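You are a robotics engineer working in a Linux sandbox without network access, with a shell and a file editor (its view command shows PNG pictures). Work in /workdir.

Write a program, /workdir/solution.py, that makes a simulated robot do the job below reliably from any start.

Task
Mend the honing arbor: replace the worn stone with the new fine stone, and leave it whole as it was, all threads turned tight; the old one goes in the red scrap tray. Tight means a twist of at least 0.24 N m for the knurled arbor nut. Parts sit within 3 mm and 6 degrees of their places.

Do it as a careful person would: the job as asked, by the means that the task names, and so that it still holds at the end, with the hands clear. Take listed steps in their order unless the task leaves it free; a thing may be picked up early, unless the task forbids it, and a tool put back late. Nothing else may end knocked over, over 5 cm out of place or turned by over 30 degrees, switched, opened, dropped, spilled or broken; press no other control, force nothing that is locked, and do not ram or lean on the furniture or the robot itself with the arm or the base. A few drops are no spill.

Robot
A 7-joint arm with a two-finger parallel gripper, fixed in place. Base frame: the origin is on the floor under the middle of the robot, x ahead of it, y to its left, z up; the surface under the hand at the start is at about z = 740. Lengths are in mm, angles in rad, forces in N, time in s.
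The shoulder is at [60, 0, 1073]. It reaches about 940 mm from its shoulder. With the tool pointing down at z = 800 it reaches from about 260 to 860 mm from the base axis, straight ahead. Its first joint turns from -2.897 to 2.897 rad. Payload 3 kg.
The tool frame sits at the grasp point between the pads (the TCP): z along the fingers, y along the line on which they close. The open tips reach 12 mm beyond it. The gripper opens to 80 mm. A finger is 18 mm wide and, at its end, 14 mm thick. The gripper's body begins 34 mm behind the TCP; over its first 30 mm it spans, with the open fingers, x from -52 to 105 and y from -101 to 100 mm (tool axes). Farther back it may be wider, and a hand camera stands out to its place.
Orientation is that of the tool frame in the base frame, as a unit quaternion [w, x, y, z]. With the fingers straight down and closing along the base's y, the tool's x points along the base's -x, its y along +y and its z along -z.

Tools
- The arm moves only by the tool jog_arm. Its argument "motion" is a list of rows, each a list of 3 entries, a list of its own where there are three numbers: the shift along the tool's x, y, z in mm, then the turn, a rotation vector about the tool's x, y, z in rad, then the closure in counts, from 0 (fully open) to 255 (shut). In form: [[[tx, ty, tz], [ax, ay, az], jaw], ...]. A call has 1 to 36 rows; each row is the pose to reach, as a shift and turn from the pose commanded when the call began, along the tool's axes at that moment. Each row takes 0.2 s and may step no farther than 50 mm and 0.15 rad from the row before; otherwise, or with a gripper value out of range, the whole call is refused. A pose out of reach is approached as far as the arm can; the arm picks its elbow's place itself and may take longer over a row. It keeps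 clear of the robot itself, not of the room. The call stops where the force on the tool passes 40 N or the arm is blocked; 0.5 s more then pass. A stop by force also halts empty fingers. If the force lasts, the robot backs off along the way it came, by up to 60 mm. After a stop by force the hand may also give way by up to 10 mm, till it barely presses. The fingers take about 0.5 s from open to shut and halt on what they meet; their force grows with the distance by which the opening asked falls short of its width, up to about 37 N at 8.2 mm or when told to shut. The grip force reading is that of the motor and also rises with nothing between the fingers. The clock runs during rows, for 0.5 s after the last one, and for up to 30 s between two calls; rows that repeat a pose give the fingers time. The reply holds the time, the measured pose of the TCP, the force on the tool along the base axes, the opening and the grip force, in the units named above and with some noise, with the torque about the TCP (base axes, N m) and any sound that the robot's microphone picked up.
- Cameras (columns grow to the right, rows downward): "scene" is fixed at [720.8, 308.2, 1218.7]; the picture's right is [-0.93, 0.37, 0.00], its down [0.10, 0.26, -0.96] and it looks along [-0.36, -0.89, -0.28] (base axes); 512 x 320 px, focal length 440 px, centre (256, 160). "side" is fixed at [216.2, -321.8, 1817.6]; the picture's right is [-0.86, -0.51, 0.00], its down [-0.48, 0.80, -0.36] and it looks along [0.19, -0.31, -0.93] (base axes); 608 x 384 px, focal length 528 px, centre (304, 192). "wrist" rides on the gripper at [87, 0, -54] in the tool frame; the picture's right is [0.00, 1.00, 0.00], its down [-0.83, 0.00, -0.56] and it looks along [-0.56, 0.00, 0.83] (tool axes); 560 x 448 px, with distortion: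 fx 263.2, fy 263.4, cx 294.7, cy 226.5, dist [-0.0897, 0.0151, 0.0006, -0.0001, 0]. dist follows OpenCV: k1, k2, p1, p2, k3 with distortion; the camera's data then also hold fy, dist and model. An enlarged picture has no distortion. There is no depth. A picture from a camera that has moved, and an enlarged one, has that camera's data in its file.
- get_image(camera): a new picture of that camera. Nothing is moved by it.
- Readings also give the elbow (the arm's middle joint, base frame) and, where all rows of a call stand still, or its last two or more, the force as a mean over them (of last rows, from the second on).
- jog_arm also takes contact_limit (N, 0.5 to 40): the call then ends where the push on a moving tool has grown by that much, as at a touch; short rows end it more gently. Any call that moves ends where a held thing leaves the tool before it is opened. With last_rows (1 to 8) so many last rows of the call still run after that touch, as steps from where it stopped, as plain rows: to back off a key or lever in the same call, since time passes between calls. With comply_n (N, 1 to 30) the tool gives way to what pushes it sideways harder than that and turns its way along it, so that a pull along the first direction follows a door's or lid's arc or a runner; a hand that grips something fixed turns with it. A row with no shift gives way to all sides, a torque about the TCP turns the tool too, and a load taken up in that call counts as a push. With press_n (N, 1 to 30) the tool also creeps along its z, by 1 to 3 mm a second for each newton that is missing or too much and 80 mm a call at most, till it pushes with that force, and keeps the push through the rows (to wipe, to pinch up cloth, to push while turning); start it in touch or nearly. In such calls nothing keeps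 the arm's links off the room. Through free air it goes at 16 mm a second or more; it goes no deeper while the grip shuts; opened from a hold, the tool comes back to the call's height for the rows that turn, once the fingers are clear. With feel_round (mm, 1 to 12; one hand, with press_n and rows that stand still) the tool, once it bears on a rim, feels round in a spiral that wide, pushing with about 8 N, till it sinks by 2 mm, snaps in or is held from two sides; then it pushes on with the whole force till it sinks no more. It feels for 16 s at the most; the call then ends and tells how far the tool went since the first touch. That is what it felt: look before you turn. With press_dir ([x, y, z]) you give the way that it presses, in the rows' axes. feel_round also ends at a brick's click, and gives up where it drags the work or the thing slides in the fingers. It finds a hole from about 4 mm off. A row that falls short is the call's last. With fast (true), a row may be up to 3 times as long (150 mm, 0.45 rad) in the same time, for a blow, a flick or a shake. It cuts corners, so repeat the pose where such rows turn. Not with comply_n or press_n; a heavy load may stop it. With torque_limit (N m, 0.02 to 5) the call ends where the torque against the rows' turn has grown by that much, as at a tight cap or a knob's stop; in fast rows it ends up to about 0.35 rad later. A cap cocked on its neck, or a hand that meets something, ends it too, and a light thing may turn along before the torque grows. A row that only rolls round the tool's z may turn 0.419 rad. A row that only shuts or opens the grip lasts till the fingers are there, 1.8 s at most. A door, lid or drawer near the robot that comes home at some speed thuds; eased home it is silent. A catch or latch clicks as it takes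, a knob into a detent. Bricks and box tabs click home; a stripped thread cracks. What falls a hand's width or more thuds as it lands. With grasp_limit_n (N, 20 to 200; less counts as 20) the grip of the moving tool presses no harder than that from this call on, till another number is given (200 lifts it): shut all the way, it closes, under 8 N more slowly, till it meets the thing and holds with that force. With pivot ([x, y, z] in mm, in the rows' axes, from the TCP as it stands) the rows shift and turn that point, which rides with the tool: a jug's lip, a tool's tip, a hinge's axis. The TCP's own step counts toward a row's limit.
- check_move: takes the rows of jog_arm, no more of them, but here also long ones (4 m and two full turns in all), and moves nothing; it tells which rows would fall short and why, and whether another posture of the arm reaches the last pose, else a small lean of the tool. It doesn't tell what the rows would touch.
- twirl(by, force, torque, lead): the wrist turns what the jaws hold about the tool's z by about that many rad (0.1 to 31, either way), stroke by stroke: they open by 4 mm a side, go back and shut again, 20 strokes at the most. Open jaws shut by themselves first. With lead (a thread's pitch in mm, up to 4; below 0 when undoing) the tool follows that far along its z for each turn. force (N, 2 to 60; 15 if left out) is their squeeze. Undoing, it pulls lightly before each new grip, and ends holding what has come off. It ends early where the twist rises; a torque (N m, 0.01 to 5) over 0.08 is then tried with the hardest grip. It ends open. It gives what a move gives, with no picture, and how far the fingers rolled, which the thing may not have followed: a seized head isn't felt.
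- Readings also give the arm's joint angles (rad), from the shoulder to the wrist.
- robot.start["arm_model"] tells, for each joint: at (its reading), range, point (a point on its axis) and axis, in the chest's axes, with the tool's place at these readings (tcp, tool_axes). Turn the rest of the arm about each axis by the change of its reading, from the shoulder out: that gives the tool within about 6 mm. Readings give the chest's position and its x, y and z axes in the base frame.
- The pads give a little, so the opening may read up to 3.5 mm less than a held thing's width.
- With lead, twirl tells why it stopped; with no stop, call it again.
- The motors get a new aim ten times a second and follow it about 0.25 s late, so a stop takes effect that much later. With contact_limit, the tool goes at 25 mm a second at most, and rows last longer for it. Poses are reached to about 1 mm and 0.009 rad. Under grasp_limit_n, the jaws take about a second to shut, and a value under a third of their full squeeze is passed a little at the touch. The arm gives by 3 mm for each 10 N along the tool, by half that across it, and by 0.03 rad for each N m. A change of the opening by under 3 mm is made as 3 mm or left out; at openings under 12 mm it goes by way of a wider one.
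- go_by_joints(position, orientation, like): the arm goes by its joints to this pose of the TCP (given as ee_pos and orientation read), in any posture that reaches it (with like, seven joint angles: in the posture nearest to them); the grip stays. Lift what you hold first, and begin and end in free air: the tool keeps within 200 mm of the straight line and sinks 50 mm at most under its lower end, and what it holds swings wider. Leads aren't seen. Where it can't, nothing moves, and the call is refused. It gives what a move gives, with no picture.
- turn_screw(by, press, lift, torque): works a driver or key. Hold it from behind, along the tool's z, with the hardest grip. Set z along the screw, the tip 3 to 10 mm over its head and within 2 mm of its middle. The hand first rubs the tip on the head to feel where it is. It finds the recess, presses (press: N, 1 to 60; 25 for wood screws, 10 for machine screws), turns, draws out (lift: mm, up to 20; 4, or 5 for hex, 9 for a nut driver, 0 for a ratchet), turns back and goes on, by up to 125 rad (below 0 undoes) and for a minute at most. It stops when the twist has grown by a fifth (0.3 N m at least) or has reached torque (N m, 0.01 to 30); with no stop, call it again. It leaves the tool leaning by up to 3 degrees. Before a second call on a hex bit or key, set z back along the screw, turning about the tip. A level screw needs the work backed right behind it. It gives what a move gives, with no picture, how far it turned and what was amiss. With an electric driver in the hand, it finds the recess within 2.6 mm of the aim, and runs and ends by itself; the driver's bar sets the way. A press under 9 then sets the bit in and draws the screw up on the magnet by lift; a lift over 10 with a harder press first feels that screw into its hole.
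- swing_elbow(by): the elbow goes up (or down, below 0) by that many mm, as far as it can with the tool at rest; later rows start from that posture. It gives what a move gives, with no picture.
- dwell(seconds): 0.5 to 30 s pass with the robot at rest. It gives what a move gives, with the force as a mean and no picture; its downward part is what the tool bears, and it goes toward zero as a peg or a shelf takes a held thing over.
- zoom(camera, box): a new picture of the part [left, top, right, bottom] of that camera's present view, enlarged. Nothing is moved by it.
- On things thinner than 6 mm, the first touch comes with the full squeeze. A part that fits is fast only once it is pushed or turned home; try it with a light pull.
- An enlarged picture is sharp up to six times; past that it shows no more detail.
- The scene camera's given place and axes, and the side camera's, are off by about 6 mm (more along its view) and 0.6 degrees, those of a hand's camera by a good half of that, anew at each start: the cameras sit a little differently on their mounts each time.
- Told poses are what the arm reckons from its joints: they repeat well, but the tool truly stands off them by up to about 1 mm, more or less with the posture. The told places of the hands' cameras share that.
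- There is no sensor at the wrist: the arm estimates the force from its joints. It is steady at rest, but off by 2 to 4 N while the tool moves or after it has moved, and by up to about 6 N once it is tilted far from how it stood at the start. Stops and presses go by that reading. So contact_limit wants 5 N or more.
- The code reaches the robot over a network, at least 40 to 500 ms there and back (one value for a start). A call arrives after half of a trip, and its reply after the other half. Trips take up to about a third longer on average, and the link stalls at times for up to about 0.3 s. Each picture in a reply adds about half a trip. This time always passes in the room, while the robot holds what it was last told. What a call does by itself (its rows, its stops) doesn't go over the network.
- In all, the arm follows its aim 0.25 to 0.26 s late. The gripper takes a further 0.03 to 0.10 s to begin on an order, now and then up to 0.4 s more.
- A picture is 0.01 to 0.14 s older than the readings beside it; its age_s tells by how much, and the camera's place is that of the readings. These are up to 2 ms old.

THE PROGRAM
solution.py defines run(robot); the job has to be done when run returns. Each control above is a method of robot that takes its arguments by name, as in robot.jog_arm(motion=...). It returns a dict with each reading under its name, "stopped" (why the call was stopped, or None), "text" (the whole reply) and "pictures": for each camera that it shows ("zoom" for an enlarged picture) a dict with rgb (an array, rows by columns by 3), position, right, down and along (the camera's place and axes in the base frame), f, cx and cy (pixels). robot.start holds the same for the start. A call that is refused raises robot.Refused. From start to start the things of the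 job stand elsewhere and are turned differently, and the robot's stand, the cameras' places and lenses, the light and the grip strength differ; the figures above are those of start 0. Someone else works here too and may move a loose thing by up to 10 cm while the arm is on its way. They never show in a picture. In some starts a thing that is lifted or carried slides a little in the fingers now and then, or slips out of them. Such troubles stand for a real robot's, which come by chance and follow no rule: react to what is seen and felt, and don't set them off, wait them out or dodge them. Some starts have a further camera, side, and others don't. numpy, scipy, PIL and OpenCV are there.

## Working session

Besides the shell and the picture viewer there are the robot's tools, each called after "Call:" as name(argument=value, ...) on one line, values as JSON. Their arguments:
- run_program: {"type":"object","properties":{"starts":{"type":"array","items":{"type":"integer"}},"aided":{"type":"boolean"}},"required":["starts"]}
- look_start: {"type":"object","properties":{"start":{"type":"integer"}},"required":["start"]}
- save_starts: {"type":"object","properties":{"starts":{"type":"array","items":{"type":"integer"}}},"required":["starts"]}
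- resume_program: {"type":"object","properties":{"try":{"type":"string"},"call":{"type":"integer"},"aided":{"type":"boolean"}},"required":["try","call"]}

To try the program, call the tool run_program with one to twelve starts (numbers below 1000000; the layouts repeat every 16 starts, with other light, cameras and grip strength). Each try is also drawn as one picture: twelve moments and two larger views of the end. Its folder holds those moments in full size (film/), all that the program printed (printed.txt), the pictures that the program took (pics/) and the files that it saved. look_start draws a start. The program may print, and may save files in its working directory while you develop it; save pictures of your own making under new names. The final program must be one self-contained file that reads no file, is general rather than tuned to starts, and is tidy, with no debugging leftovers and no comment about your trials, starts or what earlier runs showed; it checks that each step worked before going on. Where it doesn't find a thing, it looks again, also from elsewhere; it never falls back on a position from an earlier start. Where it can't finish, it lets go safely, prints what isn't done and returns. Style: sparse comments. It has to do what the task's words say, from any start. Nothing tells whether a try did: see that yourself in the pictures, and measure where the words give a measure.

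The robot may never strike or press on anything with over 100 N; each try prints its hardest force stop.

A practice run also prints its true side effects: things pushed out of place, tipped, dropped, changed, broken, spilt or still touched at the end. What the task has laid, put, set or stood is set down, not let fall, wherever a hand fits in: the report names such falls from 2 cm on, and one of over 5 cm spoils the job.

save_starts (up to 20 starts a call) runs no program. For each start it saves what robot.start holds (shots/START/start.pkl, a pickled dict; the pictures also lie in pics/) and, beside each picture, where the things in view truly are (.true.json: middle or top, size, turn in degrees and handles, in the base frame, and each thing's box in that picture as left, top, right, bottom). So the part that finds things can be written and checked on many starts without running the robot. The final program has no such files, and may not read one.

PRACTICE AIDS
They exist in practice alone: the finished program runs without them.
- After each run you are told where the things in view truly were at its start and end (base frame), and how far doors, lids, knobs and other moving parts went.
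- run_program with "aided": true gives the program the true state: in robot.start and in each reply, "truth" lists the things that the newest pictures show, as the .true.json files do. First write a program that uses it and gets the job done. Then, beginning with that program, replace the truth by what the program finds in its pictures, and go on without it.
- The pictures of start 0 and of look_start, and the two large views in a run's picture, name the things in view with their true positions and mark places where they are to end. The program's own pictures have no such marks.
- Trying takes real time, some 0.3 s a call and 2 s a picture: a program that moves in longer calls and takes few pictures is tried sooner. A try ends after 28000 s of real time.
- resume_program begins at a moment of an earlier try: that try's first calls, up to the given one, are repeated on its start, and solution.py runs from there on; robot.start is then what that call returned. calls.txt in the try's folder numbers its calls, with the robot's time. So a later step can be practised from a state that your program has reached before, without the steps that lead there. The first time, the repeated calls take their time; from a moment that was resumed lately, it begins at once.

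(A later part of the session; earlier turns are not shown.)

```bash
cd /workdir && cat build.sh && wc -l src/*.py && cat src/a_head.py src/d_arm.py
```

```text
cd /workdir
if [ "$1" = final ]; then cat src/*.py | grep -v "^ *print('" > solution.py; else cat src/*.py devlog.py > solution.py; fi
python3 -m py_compile solution.py; wc -l solution.py
  150 src/a_head.py
  237 src/b_view.py
  169 src/c_find.py
  233 src/d_arm.py
  116 src/e_plan.py
  700 src/f_job.py
 1605 total
"""Mend the honing arbor: swap the worn stone for the fine one and scrap the worn one.

Lengths are in mm, in the base frame.
"""
from contextlib import suppress
from dataclasses import dataclass
from itertools import cycle

import cv2
import numpy as np
from scipy import ndimage
from scipy.spatial.transform import Rotation

UP = np.array([0.0, 0.0, 1.0])
NOMINAL_BENCH = 740.0


class Mishap(Exception):
    """A step went wrong and can be tried again."""


class Blocked(Mishap):
    """The arm did not get where it was to go."""


class Trouble(Exception):
    """The job cannot go on."""


@dataclass(frozen=True)
class Part:
    name: str
    radius: float
    height: float
    chamfer: float
    marks: tuple  # radii of the circles seen on its top face
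    seat: float  # height of its underside over the bench when on the arbor
    collar: tuple = (0.0, 0.0)  # radius and height of a narrower step on its underside


NUT = Part("nut", 17.8, 16.6, 0.9, (6.25,), 152.0, (11.9, 3.9))
SLEEVE = Part("sleeve", 14.0, 18.0, 0.6, (9.15,), 134.0)
FLANGE = Part("flange", 21.0, 10.0, 1.0, (9.15,), 124.0)
WORN = Part("worn stone", 28.0, 20.0, 0.9, (8.6, 19.0), 104.0)
FINE = Part("fine stone", 28.0, 20.0, 0.9, (8.6, 19.0), 104.0)
SPACER = Part("spacer", 19.0, 14.0, 0.8, (), 90.0)
COARSE = Part("coarse stone", 28.0, 20.0, 1.0, (), 70.0)

SHAFT_TOP = 166.5
PITCH = 1.75
PLATE_TOP = 13.0
TRAY_RIM, TRAY_FLOOR = 30.0, 4.0
CARD_HALVES, CARD_SLOPE = np.array([210.0, 148.0]), 1.08


@dataclass
class Rectangle:
    centre: np.ndarray
    sides: np.ndarray  # two unit vectors
    halves: np.ndarray

    def holds(self, point, margin=0.0):
        return bool((np.abs(self.sides @ (point - self.centre)) < self.halves - margin).all())

    def hides(self, eye, points, margin):
        normal, rays = np.cross(*self.sides), points - eye
        share = (self.centre - eye) @ normal / (rays @ normal + 1e-9)
        crossings = (eye + share[..., None] * rays - self.centre) @ self.sides.T
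        return (share > 0) & (share < 1) & (np.abs(crossings) < self.halves - margin).all(-1)

    def ticks(self, gap, margin):
        return [np.linspace(-half, half, int(2 * half / gap) + 2) for half in self.halves - margin]

    def face(self, gap, margin=0.0):
        return self.centre + grid(*self.ticks(gap, margin)) @ self.sides

    def border(self, gap, margin=0.0):
        us, vs = self.ticks(gap, margin)
        return self.centre + np.vstack([grid(us, vs[[0, -1]]), grid(us[[0, -1]], vs[1:-1])]) @ self.sides


@dataclass
class Lie:
    """Where a part is: its middle, and its axis from bottom to top."""
    centre: np.ndarray
    axis: np.ndarray

    @property
    def tilt(self):
        return np.arctan2(norm(self.axis[:2]), self.axis[2])

    @property
    def bearing(self):
        return np.arctan2(self.axis[1], self.axis[0])

    @property
    def flat(self):
        return norm(self.axis[:2]) < 0.1

    @property
    def axes(self):
        return turn(UP * self.bearing) @ turn([0, self.tilt, 0]) @ turn(-UP * self.bearing)


def turn(rotvec):
    return Rotation.from_rotvec(rotvec).as_matrix()


def rotvec(matrix):
    return Rotation.from_matrix(matrix).as_rotvec()


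def norm(v):
    return np.sqrt(np.einsum("...i,...i", v, v))


def wrap(angle):
    return (angle + np.pi) % (2 * np.pi) - np.pi


def heading(angle):
    return np.stack([np.cos(angle), np.sin(angle), np.zeros_like(angle, float)], -1)


def tipped(toward, angle):
    return UP * np.cos(angle) + toward * np.sin(angle)


def at_height(point, z):
    return np.array([point[0], point[1], z], float)


def circle(radius, z, n):
    return heading(np.arange(n) * 2 * np.pi / n) * radius + UP * z


def grid(*axes):
    return np.stack(np.meshgrid(*axes, indexing="ij"), -1).reshape(-1, len(axes)).astype(float)


def span(reach, step):
    n = int(round(reach / step))
    return np.arange(-n, n + 1) * step


def depth(part, tilt):
    """How far a tilted part reaches below its middle."""
    return part.radius * np.abs(np.sin(tilt)) + part.height / 2 * np.abs(np.cos(tilt))


# ---------------------------------------------------------------- the arm
# A pose is (x, y, z, swing, lean). At swing 0 the hand's camera points away from the
# shoulder; lean tips the fingers toward the camera's side and so raises the camera.

CAMERA_OUT, CAMERA_IN = 0.0, -np.pi
OPEN, SHUT = 0, 255


def pose(point, swing, lean=0.0):
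    return np.array([*point, swing, lean], float)


def raised(p, z):
    p = np.array(p, float)
    p[..., 2] = z
    return p


def jaw_for(opening):
    return int(np.clip(round(255 * (1 - opening / 80)), 0, SHUT))


class Arm:
    def __init__(self, robot):
        self.robot = robot
        model = robot.start["arm_model"]
        chest = np.array(robot.start["chest position"])
        self.zero = np.array(model["at"])
        self.limits = np.array(model["range"])
        self.pivots = np.array(model["point"]) + chest
        self.spindles = np.array(model["axis"]) / norm(np.array(model["axis"]))[:, None]
        self.shoulder = self.pivots[1]
        self.jaw = OPEN
        self.mount = np.zeros(6)
        self.wood_tone = None
        self.take(robot.start)
        self.home = self.aim = (self.tcp, self.axes)
        lens = View(robot.start["pictures"]["wrist"])
        self.lens_offset = (lens.eye - self.tcp) @ lens.axes

    def take(self, reply):
        w, x, y, z = reply["orientation"]
        self.tcp = np.array(reply["ee_pos"], float)
        self.axes = Rotation.from_quat([x, y, z, w]).as_matrix()
        self.joints = np.array(reply["joint angles"])
        self.force = np.array(reply["contact_force"])
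        self.twist = reply["wrist_torque"][2]
        self.opening = reply["grip_width"]

    def azimuth(self, point):
        return np.arctan2(point[..., 1] - self.shoulder[1], point[..., 0] - self.shoulder[0])

    def outward(self, point):
        return heading(self.azimuth(point))

    def reach(self, point):
        return norm(point[..., :2] - self.shoulder[:2])

    def polar(self, azimuth, reach, z):
        return at_height(self.shoulder + reach * heading(azimuth), z)

    def ahead(self, p):
        return heading(self.azimuth(p) + p[..., 3])

    def axes_of(self, p):
        ahead, lean = self.ahead(p), p[..., 4:]
        x = ahead * np.cos(lean) + UP * np.sin(lean)
        z = ahead * np.sin(lean) - UP * np.cos(lean)
        return np.stack([x, np.cross(z, x), z], -1)

    @property
    def pose(self):
        x, y, z = self.axes.T
        about = CAMERA_IN - self.joints[6]
        swing = wrap(np.arctan2(y[0], -y[1]) - self.azimuth(self.tcp) - about) + about
        return pose(self.tcp, swing, np.arctan2(x[2], -z[2]))

    def forward(self, joints):
        """For rows of joint angles: each joint's place and axis, the TCP and the tool's axes."""
        rot, shift = np.tile(np.eye(3), (len(joints), 1, 1)), np.zeros((len(joints), 3))
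        places, spindles = [], []
        for pivot, spindle, angle in zip(self.pivots, self.spindles, (joints - self.zero).T):
            places.append(rot @ pivot + shift)
            spindles.append(rot @ spindle)
            skew = np.cross(np.eye(3), spindle)
            once = rot.reshape(-1, 3) @ skew
            sin, cos = np.sin(angle)[:, None, None], np.cos(angle)[:, None, None]
            rot = rot + sin * once.reshape(rot.shape) + (1 - cos) * (once @ skew).reshape(rot.shape)
            shift = places[-1] - rot @ pivot
        return np.stack(places, 1), np.stack(spindles, 1), rot @ self.home[0] + shift, rot @ self.home[1]

    def follow(self, joints, poses, rounds=3):
        """The least joint motion toward each pose, and by how much it falls short."""
        wanted = self.axes_of(poses)
        for i in range(rounds + 1):
            places, spindles, tcp, axes = self.forward(joints)
            error = np.hstack([poses[:, :3] - tcp, 150 * np.cross(axes, wanted, axis=1).sum(2)])
            if i == rounds:
                return joints, norm(error)
            jt = np.concatenate([np.cross(spindles, tcp[:, None] - places), 300 * spindles], 2)
            step = (jt @ np.linalg.solve(jt.transpose(0, 2, 1) @ jt + 60 * np.eye(6), error[..., None]))[..., 0]
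            step /= np.maximum(1, np.abs(step).max(1, keepdims=True) / 0.3)
            joints = np.clip(joints + step, self.limits[:, 0] + 0.03, self.limits[:, 1] - 0.03)
            joints[:, 3] = np.maximum(joints[:, 3], 0.55)

    def clearance(self, joints, opening, balls, floor, load=0.0):
        """For rows of joint angles: how near the hand and a load of that radius come to the balls,
        and the forearm to them and to the floor."""
        places, spindles, tcp, axes = self.forward(joints)
        centres = balls[:, :3].astype(np.float32)
        local = ((centres - tcp[:, None]) @ axes).astype(np.float32)
        gaps, lowest = norm(local) - load if load else np.inf, np.inf
        for low, high in hand_boxes(opening).astype(np.float32):
            gaps = np.minimum(gaps, norm(local - np.clip(local, low, high)))
        back, side, elbow, wrist = -axes[:, :, 2], spindles[:, 5], places[:, 3], places[:, 5]
        forearm = wrist + 0.35 * (elbow - wrist)
        for a, b, radius in ((tcp + 125 * back, tcp + 207 * back, 48), (tcp + 207 * back, wrist, 57),
                             (wrist + 50 * side, wrist + 85 * side, 62), (wrist + 80 * side, forearm + 40 * side, 60),
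                             (wrist, elbow, 57)):
            rod, to = (b - a)[:, None].astype(np.float32), centres - a[:, None].astype(np.float32)
            t = np.clip((to * rod).sum(-1, keepdims=True) / (rod ** 2).sum(-1, keepdims=True), 0, 1)
            gaps = np.minimum(gaps, norm(to - t * rod) - radius)
            lowest = np.minimum(lowest, np.minimum(a, b)[:, 2] - radius)
        return np.minimum((gaps - balls[:, 3]).min(1, initial=np.inf), lowest - floor - 10)

    def jog(self, rows, bound=False, **options):
        """Runs rows of (shift, turn) and gives the reason if they were cut short.

        A hand that is bound to something fixed stands off its aim, which is then reckoned."""
        motion = [[np.asarray(shift, float).tolist(), np.asarray(spin, float).tolist(), self.jaw]
                  for shift, spin in rows]
        reply = self.robot.jog_arm(motion=motion, **options)
        self.take(reply)
        stopped = reply["stopped"] or ("out of reach" if "out of reach" in reply["text"] else None)
        if bound and not stopped:
            place, axes = self.aim
            self.aim = (place + axes @ rows[-1][0], axes @ turn(rows[-1][1]))
        else:
            self.aim = (self.tcp, self.axes)
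        return stopped

    def move(self, goal, step=35.0, **options):
        """Goes straight to a pose; gives the reason if it was stopped."""
        while True:
            start, (place, axes) = self.pose, self.aim
            askew = rotvec(axes @ self.axes_of(start).T)
            spin = goal[3] - start[3] + wrap(self.azimuth(goal) - self.azimuth(start))
            angle = np.hypot(spin, goal[4] - start[4]) + norm(askew)
            n = int(max(norm(goal[:3] - start[:3]) / step, angle / 0.12)) + 1
            shares = np.arange(1, min(n, 36) + 1)[:, None] / n
            poses = start + shares * (goal - start)
            turns = rotvec(axes.T @ turn((1 - shares) * askew) @ self.axes_of(poses))
            stopped = self.jog(list(zip((poses[:, :3] - place) @ axes, turns)), **options)
            if stopped or n <= 36:
                return stopped

    def go_by_joints(self, goal, elbow=0.0):
        """Goes to a pose in free air, with the elbow turned aside by about that angle."""
        rough = [self.azimuth(goal) - 0.75 * elbow, 0.3, elbow, 1.8, -0.3 * elbow, 1 - goal[4], CAMERA_IN - goal[3]]
        like, _ = self.follow(np.array([rough]), goal[None], rounds=20)
        orientation = np.roll(Rotation.from_matrix(self.axes_of(goal)).as_quat(), 1)
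        self.take(self.robot.go_by_joints(position=goal[:3].tolist(), orientation=orientation.tolist(),
                                          like=like[0].tolist()))
        self.aim = (self.tcp, self.axes)

    def can_reach(self, goal):
        shift, spin = (goal[:3] - self.tcp) @ self.axes, rotvec(self.axes.T @ self.axes_of(goal))
        return "fall short" not in self.robot.check_move(motion=[[shift.tolist(), spin.tolist(), self.jaw]])["text"]

    def swing_round(self, goal):
        """Goes to a pose in free air, on an arc round the shoulder."""
        ends = np.array([[self.azimuth(p), self.reach(p), *p[2:]] for p in (self.pose, goal)])
        try:
            for stage in np.linspace(*ends, int(np.ptp(ends[:, 0]) / 0.9) + 2)[1:]:
                self.go_by_joints(pose(self.polar(*stage[:3]), *stage[3:]))
        except self.robot.Refused:
            self.tuck_round(goal)

    def tuck_round(self, goal):
        """Gets an arm that is caught at the robot's mast to a pose: off to the free side, then over the shoulder."""
        start, high = self.pose, self.shoulder[2] + 200
        swing = np.clip(start[3], 1.5 * CAMERA_IN, CAMERA_OUT)
        for aside in (0.7, 0.4, -0.7):
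            free = pose(self.polar(self.azimuth(start) + aside, self.reach(start), start[2]), swing)
            if self.can_reach(free):
                self.move(free, step=20)
                break
        self.go_by_joints(pose(self.polar(self.azimuth(self.tcp), 100, high), swing))
        for reach in (100, 450):
            self.go_by_joints(pose(self.polar(self.azimuth(goal), reach, high), goal[3]))
        self.go_by_joints(goal)

    def roll_room(self, way):
        """How far the tool can turn about its z that way (1 or -1)."""
        joint = abs(self.limits[6, int(way > 0)] - self.joints[6]) - 0.15
        return max(min(joint, way * (self.pose[3] + 2.3) + 2.8), 0)

    def press(self, force, **options):
        return self.jog([(np.zeros(3), np.zeros(3))] * 4, press_n=force, press_dir=(-UP @ self.axes).tolist(),
                        **options)

    def roll(self, angle, lead=0.0, step=0.35, **options):
        """Turns about the tool's z, following a thread of the given lead."""
        angles = np.linspace(0, angle, int(abs(angle) / step) + 2)[1:]
        return self.jog([(UP * a * lead / (2 * np.pi), UP * a) for a in angles], **options)

    def grip(self, jaw):
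        self.jaw = jaw
        self.jog([(np.zeros(3), np.zeros(3))] * 2, bound=jaw == SHUT)

    def rest(self):
        self.take(self.robot.dwell(seconds=0.5))

    def view_of(self, picture):
        axes = np.column_stack([picture[k] for k in ("right", "down", "along")])
        picture = dict(picture, position=self.tcp + axes @ self.lens_offset)
        return View(picture, self.mount, (self.tcp, self.axes, self.opening), self.wood_tone)

    def look(self):
        self.rest()
        return self.view_of(self.robot.get_image(camera="wrist")["pictures"]["wrist"])

    def zoom(self, point, radius):
        """An enlarged wrist picture of a ball round the point."""
        self.rest()
        lens = View(self.robot.start["pictures"]["wrist"], self.mount)
        as_at_start = self.home[0] + self.home[1] @ ((point - self.tcp) @ self.axes)
        half = np.clip(lens.focal[0] * radius / norm(as_at_start - lens.eye), 45, 200) * np.array([1.25, 1])
        middle = np.clip(lens.project(as_at_start), half, lens.size - half)
        box = [int(v) for v in (*(middle - half), *(middle + half))]
        return self.view_of(self.robot.zoom(camera="wrist", box=box)["pictures"]["zoom"])
```

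```bash
cd /workdir && cat src/e_plan.py
```

```text
# ---------------------------------------------------------------- planning

SWINGS = np.radians(np.arange(30, -286, -15))
LEANS = np.radians([-24, -16, -9, -4, 0, 4, 9, 16, 23, 30, 36, 42, 45])
HOOK_SWINGS = np.radians(np.arange(30, -321, -5))
HOOK_LEANS = np.radians([-30, -23, 23, 30, 37, 44, 51, 58])
LOOKOUT, CARRY = 340.0, 212.0  # heights of the hand over the bench
HOVER = 50.0
MARGIN = 2.0


def balls(points, radius):
    return np.column_stack([points, np.full(len(points), radius)])


def part_balls(part, lie):
    half = part.height / 2
    return balls(lie.centre + circle(part.radius - 0.7 * half, 0, 14) @ lie.axes.T, half + 2)


def gape(part):
    return 2 * part.radius + 20


def hand_depth(leans):
    """How far the leaning hand reaches below the TCP."""
    boxes, leans = hand_boxes(0), np.reshape(leans, (-1, 1, 1))
    return (boxes[:, 1:, 2] * np.cos(leans) - boxes[:, :, 0] * np.sin(leans)).max((1, 2))


def grasp_poses(arm, part, lie, swings, leans, shallow=0):
    """Poses that put the pads on a part's wall: down to its floor, or shallow, on its upper near side."""
    floor = lie.centre[2] - depth(part, lie.tilt)
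    points = lie.centre - 0.17 * part.radius * np.sin(leans)[:, None] * heading(arm.azimuth(lie.centre) + swings)
    points -= np.outer(shallow, 4 * arm.outward(lie.centre))
    points[:, 2] = np.maximum(floor + hand_depth(leans) + 1.4 + shallow * (part.height - 10), lie.centre[2])
    return np.column_stack([points, swings, leans])


def poses_with(arm, offsets, points, swings, leans):
    """Poses that bring the offsets, given in the tool frame, to the points."""
    poses = np.column_stack([np.broadcast_to(points, (len(swings), 3)), swings, np.broadcast_to(leans, len(swings))])
    for _ in range(3):
        poses[:, :3] = points - (arm.axes_of(poses) @ offsets[..., None])[..., 0]
    return poses


def over(goals, bench):
    """The poses from which goals are reached straight down; at the arbor these lie over the shaft."""
    z = goals[..., 2]
    return raised(goals, np.where(z > bench + SPACER.seat, np.maximum(z, bench + CARRY), z + HOVER))


class Planner:
    """Weighs goals for the hand, and ways to them, against obstacles given as balls."""

    def __init__(self, arm, bench, obstacles, opening, load=0.0):
        self.arm, self.bench, self.obstacles, self.opening, self.load = arm, bench, obstacles, opening, load

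    def ways(self, goals):
        """Three ways to each goal: straight, over the arbor, and that with the hand upright between."""
        def high(p):
            return raised(p, np.maximum(p[:, 2], self.bench + CARRY))

        def upright(p):
            p = high(p) * [1, 1, 1, 1, 0]
            p[:, :3] -= self.arm.outward(p) * np.maximum(self.arm.reach(p) - 740, 0)[:, None]
            return p

        start = np.tile(self.arm.pose, (len(goals), 1))
        return [np.array(way) for way in ([start, goals], [start, high(start), high(goals), goals],
                                          [start, high(start), upright(start), upright(goals), high(goals), goals])]

    def trace(self, way, step):
        """The arm's postures along ways, and the most by which it falls short on each."""
        postures, worst = [np.tile(self.arm.joints, (way.shape[1], 1))], 0
        for a, b in zip(way, way[1:]):
            for poses in np.linspace(a, b, int(norm((b - a) * [1, 1, 1, 150, 200]).max() / step) + 2)[1:]:
                joints, short = self.arm.follow(postures[-1], poses)
                postures.append(joints)
                worst = np.maximum(worst, short)
        return np.array(postures), worst

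    def weigh(self, goals, near):
        """For each way and goal a cost, infinite where the hand can't come down clear of the near obstacles."""
        arm, hovers, costs = self.arm, over(goals, self.bench), []
        near = near[norm(near[:, :2] - goals[:, :2].mean(0)) < 400]
        for way in self.ways(hovers):
            postures, worst = self.trace(way, 60)
            joints, gaps = postures[-1], np.where(worst < 3, 25.0, 0.0)
            for poses in np.linspace(hovers, goals, 3):
                joints, short = arm.follow(joints, poses, rounds=6)
                gaps[short > 0.5] = 0
                free = gaps >= MARGIN
                if free.any():
                    gaps[free] = np.minimum(gaps[free], arm.clearance(joints[free], self.opening, near, self.bench))
            slack = np.minimum(joints - arm.limits[:, 0], arm.limits[:, 1] - joints).min(1)
            strain = np.maximum(0.25 - slack, 0) + np.maximum(0.9 - joints[:, 3], 0)
            effort = 2 * np.abs(joints[:, 4]) + np.abs(goals[:, 3] - arm.pose[3]) + len(way) / 2
            costs.append(np.where(gaps >= MARGIN, 30 * strain + effort - gaps, np.inf))
        return np.array(costs)

    def choose(self, goals, costs):
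        """The cheapest goal that has a clear way: its index and the poses up to the one over it, or None."""
        ways = self.ways(over(goals, self.bench))
        for kind, index in zip(*np.unravel_index(np.argsort(costs, None)[:90], costs.shape)):
            if np.isinf(costs[kind, index]):
                break
            postures, worst = self.trace(ways[kind][:, [index]], 15)
            opening = max(self.opening, self.arm.opening)
            gaps = self.arm.clearance(postures[:, 0], opening, self.obstacles, self.bench, self.load)
            if worst[0] < 2 and gaps[-1] > 0 and gaps.min() >= min(10, gaps[0] - 1, gaps[-1] - 1):
                return index, ways[kind][1:, index]
        return None
```

```bash
cd /workdir && cat src/f_job.py
```

```text
# ---------------------------------------------------------------- the job

SEEN, SEEN_ON_SHAFT, PLAINLY_SEEN = 0.45, 0.41, 0.65  # shares of a part's edges that a picture shows
TIGHT, TWIST_DOUBT = 0.24, 0.1  # N m
NUDGE = 0.07
UPRIGHT = np.zeros(1)


@dataclass
class Hold:
    """A part in the hand: its middle in the tool frame and the lean at which it is level."""
    part: Part
    centre: np.ndarray
    lean: float


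class Job:
    def __init__(self, robot):
        self.robot = robot
        self.arm = Arm(robot)
        self.foot = self.plate = self.tray = self.card = self.hold = self.slipped = None
        self.cells = self.bare = None
        self.lies = {}
        self.elbows = cycle([0, 1.4, -1.4])

    # ---- what is where

    @property
    def bench(self):
        return self.foot[2]

    def seat(self, part):
        return Lie(self.foot + UP * (part.seat + part.height / 2), UP)

    def over_seat(self, part, lie):
        return lie.centre[2] - self.seat(part).centre[2]

    def on_shaft(self, lie):
        return norm((lie.centre - self.foot)[:2]) < 8 and lie.centre[2] > self.bench + SPACER.seat

    def floor_at(self, point):
        if self.plate.holds(point):
            return self.bench + PLATE_TOP
        return self.bench + (TRAY_FLOOR if self.tray.holds(point) else 0)

    def held_lie(self):
        here = self.arm.pose
        return Lie(self.arm.tcp + self.arm.axes @ self.hold.centre,
                   tipped(self.arm.ahead(here), self.hold.lean - here[4]))

    def level_leans(self, lie, poses):
        """The leans at which a part gripped in these poses would be level and right way up."""
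        return wrap(poses[..., 4] + np.arctan2(self.arm.ahead(poses) @ lie.axis, lie.axis[2]) - 1) + 1

    def note_hold(self, part, lie):
        arm = self.arm
        self.hold = Hold(part, (lie.centre - arm.tcp) @ arm.axes * [1, 0, 1], self.level_leans(lie, arm.pose))

    def obstacles(self, without=None, above=-np.inf):
        groups = [balls(self.foot + np.outer(heights, UP), radius) for heights, radius in
                  (([35, 50, 60], 22), (range(90, 145, 5), 8), (range(146, 162, 3), 6))]
        groups.append(balls(self.foot + circle(18, 20, 10), 12))
        if self.tray:
            groups += [balls(self.plate.face(12, 3) - UP * 6, 7), balls(self.tray.border(5) - UP * 3, 5)]
        if self.card:
            groups.append(balls(self.card.face(22), 16))
        lies = {COARSE: self.seat(COARSE), SPACER: self.seat(SPACER), **self.lies}
        groups += [part_balls(part, lie) for part, lie in lies.items() if part != without]
        found = np.vstack(groups)
        return found[found[:, 2] + found[:, 3] > above + 5]

    # ---- moving

    def planner(self, opening):
        return Planner(self.arm, self.bench, self.obstacles(), opening, self.hold.part.radius if self.hold else 0)

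    def move(self, goal, **options):
        """Moves, and tells whether something was in the way."""
        stopped = self.arm.move(goal, **options)
        self.check_hold(stopped)
        return stopped

    def check_hold(self, stopped):
        if self.hold is None:
            return
        if stopped:
            self.arm.grip(SHUT)
        part = self.hold.part
        if self.arm.opening < 2 * part.radius - 6:
            self.hold, self.slipped = None, part
            self.lies.pop(part, None)
            self.arm.grip(OPEN)
            self.rise()
            self.locate(part)
            raise Mishap(f"the {part.name} slipped out of the fingers")

    def travel(self, way):
        for goal in way:
            if norm((goal - self.arm.pose) * [1, 1, 1, 100, 100]) > 2 and self.move(goal):
                raise Blocked("the arm was stopped on its way")

    def settle(self, goal):
        for _ in range(3):
            miss = self.arm.pose - goal
            if norm(miss[:3]) < 0.4 and norm(miss[3:]) < 0.01:
                return
            self.move(goal, step=10)

    def rise(self):
        here = self.arm.pose
        if here[2] < self.bench + CARRY - 2 and self.move(over(here, self.bench), step=8):
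            raise Blocked("the hand was held back on its way up")

    def go_to(self, goal):
        """Takes the hand, open if it is empty, to a pose high over the bench; tells whether there was a way."""
        plan = self.planner(80).choose(goal[None], np.arange(3.0)[:, None])
        if plan:
            self.arm.jaw = SHUT if self.hold else OPEN
            self.travel(plan[1])
        return plan is not None

    def change_posture(self):
        """Puts the elbow in another place, from which the arm gets past the arbor in other ways."""
        free = pose(self.foot - 100 * self.arm.outward(self.foot) + UP * LOOKOUT, CAMERA_OUT, 0.4)
        if self.arm.tcp[2] > free[2] - 50 or self.go_to(free):
            self.arm.go_by_joints(free, next(self.elbows))
            self.check_hold(None)

    # ---- looking

    def seek_arbor(self):
        """The arbor's rough foot and a view of the bench before it."""
        def look_at(point):
            arm.swing_round(pose(point - 190 * arm.outward(point) + UP * LOOKOUT, CAMERA_IN))
            view = arm.look()
            return spot_arbor([view]), view

        arm = self.arm
        foot = spot_arbor([arm.view_of(picture) if name == "wrist" else View(picture)
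                           for name, picture in self.robot.start["pictures"].items()])
        azimuths = arm.azimuth(arm.tcp) + np.array([0, -0.6, 0.6, -1.2, 1.2, -1.8, 1.8])
        guesses = [arm.polar(azimuth, 700, NOMINAL_BENCH) for azimuth in azimuths if abs(azimuth) < 2]
        for guess in guesses if foot is None else [foot, *guesses]:
            foot, view = look_at(guess)
            if foot is not None and norm(foot - guess) > 60:
                foot, view = look_at(foot)
            if foot is not None:
                return foot, view
        raise Trouble("the arbor was not found")

    def feel_nut(self, foot):
        """How much higher the nut's top is felt than it was seen."""
        arm, felt = self.arm, []
        touch = pose(foot + UP * (NUT.seat + NUT.height + 12.4), CAMERA_OUT)
        arm.grip(SHUT)
        arm.move(raised(touch, touch[2] + 8), step=5, contact_limit=8)
        for _ in range(4):
            if not arm.move(raised(touch, touch[2] - 20), step=1.2, contact_limit=6):
                break
            felt.append(arm.tcp[2] - touch[2])
            arm.move(raised(touch, arm.tcp[2] + 4), step=4)
            if len(felt) > 1 and abs(felt[-1] - felt[-2]) < 1 and abs(felt[-1]) < 20:
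                arm.move(raised(touch, foot[2] + felt[-1] + CARRY))
                print('felt', felt)
                return np.mean(felt[-2:])
        arm.move(raised(touch, foot[2] + CARRY))
        raise Mishap("the nut was not felt where it was seen")

    def measure_arbor(self):
        """Finds the arbor's axis and the camera's mount by eye, and the height by touch."""
        arm = self.arm
        foot, overview = self.seek_arbor()
        views = []
        for swing in np.radians([-270, -180, -90, 0]):
            self.travel([pose(foot + UP * CARRY, swing)])
            views.append(arm.zoom(foot + UP * 135, 58))
        mount, foot, found = calibrate(views, foot)
        print('calibrated', mount, foot, found)
        if np.median(found) < 0.35:
            raise Mishap("the arbor was not made out from near")
        rise = self.feel_nut(foot)
        mount[:3] += rise * views[0].told_axes[2]
        arm.mount, self.foot = mount, foot + UP * rise
        arm.wood_tone = overview.tone()
        overview.remount(mount)
        self.cells = cells_round(self.foot)
        self.bare = overview.has("bare", self.cells)
        self.lies = {part: self.seat(part) for part in (WORN, FLANGE, SLEEVE, NUT)}

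    def lookouts(self):
        """Goes from one pose to the next in which the camera looks down on the bench, and gives its views."""
        out = self.arm.outward(self.foot)
        for ahead, aside in ((0, 0), (-60, 170), (-60, -170), (-200, 0), (-150, 380), (-150, -380)):
            point = self.foot + ahead * out + aside * np.cross(UP, out) + UP * LOOKOUT
            if self.go_to(pose(point, CAMERA_OUT, 0.55 + ahead / 700)):
                yield self.arm.look()

    def survey(self):
        """Finds the arbor's plate, the tray, the card and the bare bench; gives the view of the tray."""
        for view in self.lookouts():
            self.bare |= view.has("bare", self.cells)
            self.card = find_card(view, self.cells, self.arm.azimuth(self.foot)) or self.card
            self.plate = self.plate or find_box(view, "blue", PLATE_TOP, cells_round(self.foot, 120))
            tray = find_box(view, "red", TRAY_RIM, self.cells)
            if tray and self.plate:
                self.tray = tray
                return view
        raise Mishap("the scrap tray was not found")

    def see_on_shaft(self, part):
        """The part's lie if it is uppermost on the shaft, at whatever height, else None."""
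        if any(self.on_shaft(lie) and other.seat >= part.seat for other, lie in self.lies.items() if other != part):
            return None
        travel = (SHAFT_TOP - part.seat) / 2
        middle = Lie(self.seat(part).centre + UP * (travel - 1), UP)
        view = self.arm.zoom(middle.centre, part.radius + travel + 12)
        lie, found = match(view, part, [middle], np.diag([1, 1, travel + 1]), [0.7, 0.7, 2, 0.003, 0.003])
        print('on shaft?', part.name, lie.centre - self.seat(part).centre, round(found, 2))
        gap = self.over_seat(part, lie)
        if found < SEEN_ON_SHAFT or gap < -4:
            return None
        return Lie(lie.centre - UP * gap, UP) if part != NUT and gap < 5 else lie

    def see_loose(self, part, point):
        """The part's lie if it is near the point: flat, on its rim or leaning on something. Else None."""
        view, floor, others = self.arm.zoom(point, part.radius + 35), self.floor_at(point), self.obstacles(part)
        faces = [1, -1] if part == NUT else [1]
        kinds = [(np.outer(faces, UP), 22, 0.3, 0.003), (circle(1, 0, 32)[:16 * len(faces)], 18, 0.4, 0.06)]
        if (norm(others[:, :3] - point) - others[:, 3]).min() < part.radius + 10:
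            kinds.append(([face * tipped(toward, tilt) for face in faces for tilt in (0.25, 0.55, 0.9)
                           for toward in circle(1, 0, 12)], 14, 1.5, 0.12))
        fits = []
        for axes, reach, rise, sway in kinds:
            guesses = [Lie(at_height(point, floor + depth(part, np.arccos(axis[2]))), axis) for axis in axes]
            lie, found = match(view, part, guesses, reach * np.eye(3)[:2], [3, 3, rise, sway, sway])
            print('loose?', part.name, lie.centre, lie.axis if lie.tilt > 0.02 else '', round(found, 2), looks_like(view, part, lie))
            if found > SEEN and looks_like(view, part, lie):
                fits.append((found + 0.1 * lie.flat, lie))
                if found > PLAINLY_SEEN:
                    break
        return max(fits, key=lambda fit: fit[0], default=(0, None))[1]

    def likely_spots(self, view, part, near):
        """Places where the picture has circles of the part's size, then those where anything lies."""
        cells = cells_round(at_height(view.eye, self.bench + part.height), 550)
        free = ~arbor_shape([]).hides(view.eye - self.foot, cells - self.foot)
        if self.card:
            free &= ~self.card.hides(view.eye, cells, -10)
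        for other, lie in self.lies.items():
            free &= norm(cells - lie.centre) > other.radius
        rings = peaks(cells, ring_scores(view, cells, (part.radius - 0.5, part.marks[0])) * free, 1.2, part.radius)
        blobs = peaks(cells, blob_scores(view.has("thing", cells) & free, part.radius) * free, 0.1, part.radius)
        return [*rings[:4], *sorted(blobs[:16], key=lambda spot: norm((spot - near)[:2]))[:4]]

    def search(self, part, near):
        """Looks for a part all over the bench; one that seems tipped has to be seen from near as well."""
        self.lies.pop(part, None)
        for view in self.lookouts():
            doubtful = []
            for spot in self.likely_spots(view, part, near):
                lie = self.see_loose(part, spot)
                if lie and lie.flat:
                    return lie
                if lie:
                    doubtful.append(lie.centre)
            for spot in doubtful:
                if self.go_to(pose(spot - 90 * self.arm.outward(spot) + UP * CARRY, CAMERA_OUT, 0.55)):
                    lie = self.see_loose(part, spot)
                    if lie and norm(lie.centre - spot) < 6:
                        return lie
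        for swing in np.radians([0, -120, -240]):
            lie = self.go_to(pose(self.foot + UP * CARRY, swing)) and self.see_on_shaft(part)
            if lie:
                return lie
        raise Trouble(f"the {part.name} was not found")

    def locate(self, part):
        if part not in self.lies:
            at_arbor = norm((self.arm.tcp - self.foot)[:2]) < 25
            self.lies[part] = (at_arbor and self.see_on_shaft(part)) or self.search(part, self.arm.tcp)
        return self.lies[part]

    def confirm(self, part):
        """Looks at a part from near; tells whether it still is where it was thought to be."""
        was = self.lies[part]
        if self.on_shaft(was):
            lie = self.see_on_shaft(part) or was
        else:
            lie = self.see_loose(part, was.centre)
        self.lies[part] = lie or self.search(part, was.centre)
        return lie and norm(lie.centre - was.centre) < 4 and norm(lie.axis - was.axis) < 0.15

    def see_hold(self):
        """Measures how the part sits in the fingers."""
        arm, part = self.arm, self.hold.part
        view = arm.zoom(self.held_lie().centre, part.radius + 22)
        self.check_hold(None)
        was = self.held_lie()
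        tilts = sorted(span(0.36, 0.09), key=abs)
        guesses = [Lie(was.centre, turn(arm.axes[:, 1] * tilt) @ was.axis) for tilt in tilts]
        lie, found = match(view, part, guesses, 12 * arm.axes.T[::2], [4, 4, 4, 0.1, 0.1])
        if found > SEEN:
            self.note_hold(part, lie)
        print('hold', part.name, (lie.centre - arm.tcp) @ arm.axes, 'moved', (lie.centre - was.centre) @ arm.axes, np.degrees(self.hold.lean - arm.pose[4]).round(1), round(found, 2))

    # ---- handling

    def grasps(self, part, lie):
        """Ways to grip a part: rows of (swing, lean, shallow), the leans at which it would be level, and costs."""
        swings = SWINGS
        if not lie.flat:
            toward = lie.bearing - self.arm.azimuth(lie.centre)
            swings = SWINGS[1:] + toward % np.radians(15)
            swings = swings[np.abs(np.sin(swings - toward) * np.sin(lie.tilt)) < 0.3]
        leans = UPRIGHT if part == NUT and self.on_shaft(lie) else LEANS
        grasps = grid(swings, leans, [0] if self.on_shaft(lie) else [0, 1])
        poses = grasp_poses(self.arm, part, lie, *grasps.T)
< truncated lines 318-367 >
...aise Blocked(f"the hand met something over the {part.name}")
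        self.settle(raised(hook, hook[2] + 10))
        self.move(raised(hook, hook[2] - 1), step=1, contact_limit=5)
        print('hooked', arm.tcp - hook[:3], arm.force)
        self.move(raised(end, arm.tcp[2] + 0.5), step=4, contact_limit=12)
        print('dragged', arm.tcp - end[:3], arm.force)
        self.lies[part] = Lie(self.lies[part].centre + (arm.tcp - hook[:3]) * [1, 1, 0], UP)
        self.rise()
        self.confirm(part)
        return True

    def approach(self, part, leans):
        """Brings the open hand over a part; gives the pose that grips it."""
        seen_twice = False
        for _ in range(8):
            lie = self.locate(part)
            grasps, levels, costs = self.grasps(part, lie)
            costs += 100 * (np.abs(levels[:, None] - leans).min(1) > 0.04)
            costs += 300 * np.abs(levels - np.clip(levels, LEANS[0], LEANS[-1]))
            plan = self.planner(gape(part)).choose(grasp_poses(self.arm, part, lie, *grasps.T), costs)
            if plan is None:
                if not self.drag(part):
                    self.change_posture()
                continue
            print('grasp', part.name, grasps[plan[0]] * [57.3, 57.3, 1], costs[:, plan[0]].round(), len(plan[1]), np.isfinite(costs.min(0)).sum())
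            self.arm.jaw = jaw_for(gape(part))
            self.travel(plan[1])
            if seen_twice or self.confirm(part):
                return grasp_poses(self.arm, part, self.lies[part], *grasps[[plan[0]]].T)[0]
            seen_twice = norm(self.lies[part].centre - lie.centre) < 4
        raise Mishap(f"the hand did not get at the {part.name}")

    def pick(self, part, leans):
        """Lifts a part from wherever it is, if it can be done so that it is level at one of the leans."""
        arm = self.arm
        goal = self.approach(part, leans)
        self.move(over(goal, self.bench))
        self.move(goal, step=5, contact_limit=8)
        if norm(arm.tcp - goal[:3]) > 3:
            raise Blocked(f"the fingers met something over the {part.name}")
        arm.grip(SHUT)
        print('gripped', part.name, arm.opening, arm.tcp - goal[:3])
        if not -4 < arm.opening - 2 * part.radius < 2:
            raise Mishap(f"the fingers missed the {part.name}")
        self.note_hold(part, self.lies[part])
        if part == NUT and self.on_shaft(self.lies[NUT]):
            self.unscrew()
        del self.lies[part]
        self.rise()
        self.see_hold()

    def put_poses(self, spots, swings):
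        """Poses in which the held part rests on the spots: as level as the hand allows, or at least on its rim."""
        lean = max(np.clip(self.hold.lean, LEANS[0], LEANS[-1] + 0.04), min(self.hold.lean - 1.66, 1.1))
        centres = spots + UP * depth(self.hold.part, self.hold.lean - lean)
        poses = poses_with(self.arm, self.hold.centre, centres, swings, lean)
        return raised(poses, np.maximum(poses[:, 2], spots[:, 2] + hand_depth(lean) + 4 * (lean > 0.9)))

    def carry(self, spots):
        """Brings the held part over the best of the spots; gives the pose that sets it down, or None."""
        order, swings = grid(range(len(spots)), SWINGS).T
        spots = spots[order.astype(int)]
        poses, planner = self.put_poses(spots, swings), self.planner(gape(self.hold.part))
        costs = planner.weigh(poses, self.obstacles(above=spots[0, 2])) + order
        plan = planner.choose(poses, costs)
        print('carry', plan and (spots[plan[0]], np.degrees(poses[plan[0], 3:]), costs[:, plan[0]].round(), len(plan[1])))
        if plan is None:
            return None
        self.travel(plan[1])
        self.see_hold()
        return self.put_poses(spots, swings)[plan[0]]

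    def let_go(self):
        part = self.hold.part
        self.lies[part], self.hold = self.held_lie(), None
        self.arm.grip(jaw_for(gape(part)))
        self.rise()

    def set_down(self, goal):
        """Sets the held part down at the goal; tells whether the place was free."""
        part = self.hold.part
        self.move(over(goal, self.bench))
        if not self.move(raised(goal, goal[2] + 5), step=5, contact_limit=8):
            self.move(raised(goal, goal[2] - 4), step=1.5, contact_limit=6)
        print('set down', part.name, self.arm.tcp - goal[:3])
        if self.arm.tcp[2] > goal[2] + 8:
            self.rise()
            return False
        self.let_go()
        self.confirm(part)
        return True

    def park(self):
        """Sets the held part on a free place of the bench."""
        room = CELL * ndimage.distance_transform_edt(ndimage.binary_closing(self.bare, iterations=2))
        cells, room = self.cells[::10, ::10].reshape(-1, 3), room[::10, ::10].ravel()
        for centre, radius in [(self.tray.centre, 80), *((lie.centre, 30) for lie in self.lies.values())]:
            room = np.minimum(room, norm(cells - centre) - radius)
        costs = (norm((cells - self.arm.tcp)[:, :2]) + 8 * np.maximum(85 - room, 0)
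                 + 3 * np.maximum(np.abs(self.arm.reach(cells) - 630) - 90, 0)
                 + 3 * np.maximum(180 - norm(cells - self.foot), 0))
        costs[room < 45] = np.inf
        for _ in range(6):
            spot = cells[costs.argmin()]
            goal = self.carry(spot[None]) if np.isfinite(costs.min()) else None
            if goal is not None and self.set_down(goal):
                return
            costs[norm(cells - spot) < 70] = np.inf
        raise Blocked(f"no free place was found for the {self.hold.part.name}")

    def slide_on(self):
        """Lowers the held part over the shaft; tells whether it went down to its seat or onto the thread."""
        arm, part = self.arm, self.hold.part
        if part == NUT and abs(self.hold.lean) > 0.05:
            return False
        goal = self.carry((self.foot + UP * part.seat)[None])
        if goal is None or abs(goal[4] - self.hold.lean) > 0.02:
            return False
        top = goal[2] + SHAFT_TOP - part.seat
        entered = top - 1.7
        home = entered if part == NUT else goal[2] + 2.5
        self.settle(raised(goal, top + 5))
        self.move(raised(goal, top - 9), step=1.5, contact_limit=6)
        print('entered', part.name, arm.tcp - at_height(goal, top), arm.force)
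        if arm.tcp[2] > entered:
            self.check_hold(arm.press(6, feel_round=3))
            print('felt round', arm.tcp - at_height(goal, top), arm.force)
        if part != NUT and arm.tcp[2] < entered:
            for limit in (6, 9, 12):
                self.move(raised(arm.pose, goal[2] - 3), step=2.5, contact_limit=limit)
                print('slid', part.name, arm.tcp - goal[:3], arm.force)
                if arm.tcp[2] < home:
                    break
        if arm.tcp[2] > home:
            self.rise()
            return False
        if part == NUT:
            self.check_hold(arm.press(5))
            arm.roll(min(1.5, arm.roll_room(1)), press_n=5, pivot=self.hold.centre.tolist())
        self.let_go()
        lie = self.see_on_shaft(part)
        if lie is None:
            del self.lies[part]
            raise Mishap(f"the {part.name} is not on the shaft")
        self.lies[part] = lie
        if part != NUT and self.over_seat(part, lie) > 3:
            raise Mishap(f"the {part.name} is not down on its seat")
        return True

    def deliver(self, part, target, put):
        """Fetches a part for a target lie, taking it anew from the bench until put succeeds."""
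        grasps, _, costs = self.grasps(part, target)
        leans = np.unique(grasps[costs.min(0) < costs.min() + 15, 1])
        print('deliver', part.name, np.degrees(leans))
        if not len(leans):
            raise Blocked(f"the hand can't reach the place for the {part.name}")
        for _ in range(5):
            if self.hold is None:
                self.pick(part, leans)
            if LEANS[0] - 0.02 < self.hold.lean < LEANS[-1] + 0.06 and put():
                return
            self.park()
        raise Mishap(f"the {part.name} did not go into its place")

    # ---- the nut

    def release_nut(self):
        self.hold = None
        self.arm.grip(jaw_for(2 * NUT.radius + 14))

    def regrip_nut(self, way):
        """Takes the nut anew, wound back for a long turn that way; gives its height over its seat."""
        arm = self.arm
        self.release_nut()
        arm.roll(-way * arm.roll_room(-way), step=0.41)
        lie = self.see_on_shaft(NUT)
        if lie is None:
            self.lies.pop(NUT, None)
            raise Mishap("the nut is not on the shaft")
        self.lies[NUT] = lie
        self.move(grasp_poses(arm, NUT, lie, arm.pose[3:4], UPRIGHT)[0], step=5)
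        arm.grip(SHUT)
        self.note_hold(NUT, lie)
        self.check_hold(None)
        return self.over_seat(NUT, lie)

    def unscrew(self):
        arm = self.arm
        for _ in range(16):
            height = self.regrip_nut(-1)
            self.check_hold(arm.roll(-arm.roll_room(-1), PITCH, bound=True))
            if height > 7:
                here = arm.pose
                self.move(raised(here, here[2] + 5), step=1, contact_limit=5)
                print('pull', arm.tcp - here[:3], arm.force)
                if arm.tcp[2] > here[2] + 3:
                    return
                self.move(here)
        raise Mishap("the nut did not come off")

    def screw_on(self):
        """Puts the nut on and runs it down to the sleeve."""
        arm, heights = self.arm, [np.inf] * 4
        self.put_on(NUT)
        while heights[-1] > 1.2:
            heights.append(self.regrip_nut(1))
            if heights[-1] < 0.6:
                break
            if heights[-1] > heights[-5] - 1:
                raise Mishap("the nut does not run down its thread")
            stopped = arm.roll(arm.roll_room(1), PITCH, bound=True, torque_limit=0.3)
            print('stroke', round(heights[-1], 2), stopped)
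            self.check_hold(stopped)
        self.release_nut()

    def nudge(self):
        """The twist felt after a small turn."""
        self.check_hold(self.arm.roll(NUDGE, bound=True))
        return self.arm.twist

    def tighten(self):
        """Turns the nut till the pads skid on its knurl; the twist is weighed against that of the empty hand."""
        arm = self.arm
        if self.hold or not self.on_shaft(self.locate(NUT)):
            self.screw_on()
        self.approach(NUT, UPRIGHT)
        arm.roll(-arm.roll_room(-1))
        idle = np.mean([self.nudge() for _ in range(10)])
        height = self.regrip_nut(1)
        readings, twists = [0, 0], [0] * 12
        while max(twists[:-11]) < TIGHT + TWIST_DOUBT and arm.roll_room(1) > NUDGE and len(readings) < 100:
            readings.append(self.nudge() - idle)
            twists.append(np.mean(readings[-3:]))
        print('twist', round(idle, 2), np.array(readings))
        print('the twist', round(max(twists), 2), len(readings) - 2, round(height, 2))
        self.release_nut()
        self.rise()
        if max(twists) < TIGHT + TWIST_DOUBT or height > 2:
            raise Mishap("the nut is not tight on its seat")
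        print(f"The nut took a twist of {max(twists):.2f} N m.")

    # ---- the steps

    def take_off(self, part):
        if self.hold is None and self.on_shaft(self.locate(part)):
            self.pick(part, UPRIGHT)
        if self.hold:
            self.park()

    def scrapped(self):
        """Looks whether the worn stone lies in the tray."""
        def inside(lie):
            return self.tray.holds(lie.centre, WORN.radius - 5) and lie.flat

        view, lie = self.survey(), self.locate(WORN)
        if self.on_shaft(lie):
            return False
        print('scrapped?', self.tray.sides @ (lie.centre - self.tray.centre), view.share("red", lie.centre + circle(20, WORN.height / 2, 24)))
        if not inside(lie) or view.share("red", lie.centre + circle(20, WORN.height / 2, 24)) > 0.4:
            self.confirm(WORN)
        return inside(self.lies[WORN])

    def lay_in_tray(self):
        middle = at_height(self.tray.centre, self.bench + TRAY_FLOOR)
        goal = self.carry(middle + grid([0, -1, 1], [0, -1, 1]) * (self.tray.halves - 47) @ self.tray.sides)
        if goal is None:
            return False
        share = self.arm.look().share("red", self.tray.border(8, 4) - UP * 8)
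        print('tray red', share)
        if share < 0.4:
            raise Mishap("the tray is no longer where it was seen")
        return self.set_down(goal)

    def scrap(self):
        if self.hold:
            self.park()
        if not self.scrapped() or self.slipped == WORN:
            self.slipped = None
            target = Lie(at_height(self.tray.centre, self.bench + TRAY_FLOOR + WORN.height / 2), UP)
            self.deliver(WORN, target, self.lay_in_tray)
            if not self.scrapped():
                raise Mishap("the worn stone does not lie in the tray")

    def put_on(self, part):
        self.deliver(part, self.seat(part), self.slide_on)

    def recover(self):
        """Frees the hand of all but what it has lifted, and takes it up."""
        if self.hold and self.hold.part in self.lies:
            self.hold = None
        if self.hold is None:
            self.arm.grip(jaw_for(self.arm.opening + 20))
        if self.foot is not None:
            self.rise()

    def insist(self, step, *arguments):
        mishaps = []
        while len(mishaps) < 8:
            try:
                if mishaps:
                    print(f"Trying again, since {mishaps[-1]}.")
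                    self.recover()
                    if isinstance(mishaps[-1], Blocked) and len(mishaps) > 1 and self.foot is not None:
                        self.change_posture()
                return step(*arguments)
            except (Mishap, self.robot.Refused) as mishap:
                mishaps.append(mishap)
        raise Trouble(mishaps[-1])

    def withdraw(self):
        self.recover()
        if self.hold:
            self.park()


def run(robot):
    job = Job(robot)
    steps = [("find the arbor", job.measure_arbor), ("look over the bench", job.survey),
             ("find the fine stone", job.locate, FINE)]
    steps += [(f"take off the {part.name}", job.take_off, part) for part in (NUT, SLEEVE, FLANGE)]
    steps += [("lay the worn stone in the scrap tray", job.scrap)]
    steps += [(f"put on the {part.name}", job.put_on, part) for part in (FINE, FLANGE, SLEEVE)]
    steps += [("screw on the nut", job.screw_on), ("tighten the nut", job.tighten),
              ("see that the worn stone is still in the tray", job.scrap)]
    while steps:
        try:
            job.insist(*steps[0][1:])
        except Trouble as trouble:
            print(f"Stopped, since {trouble}. Not done: {'; '.join(step[0] for step in steps)}.")
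            with suppress(Trouble):
                job.insist(job.withdraw)
            return
        steps.pop(0)
    print("Done.")
```

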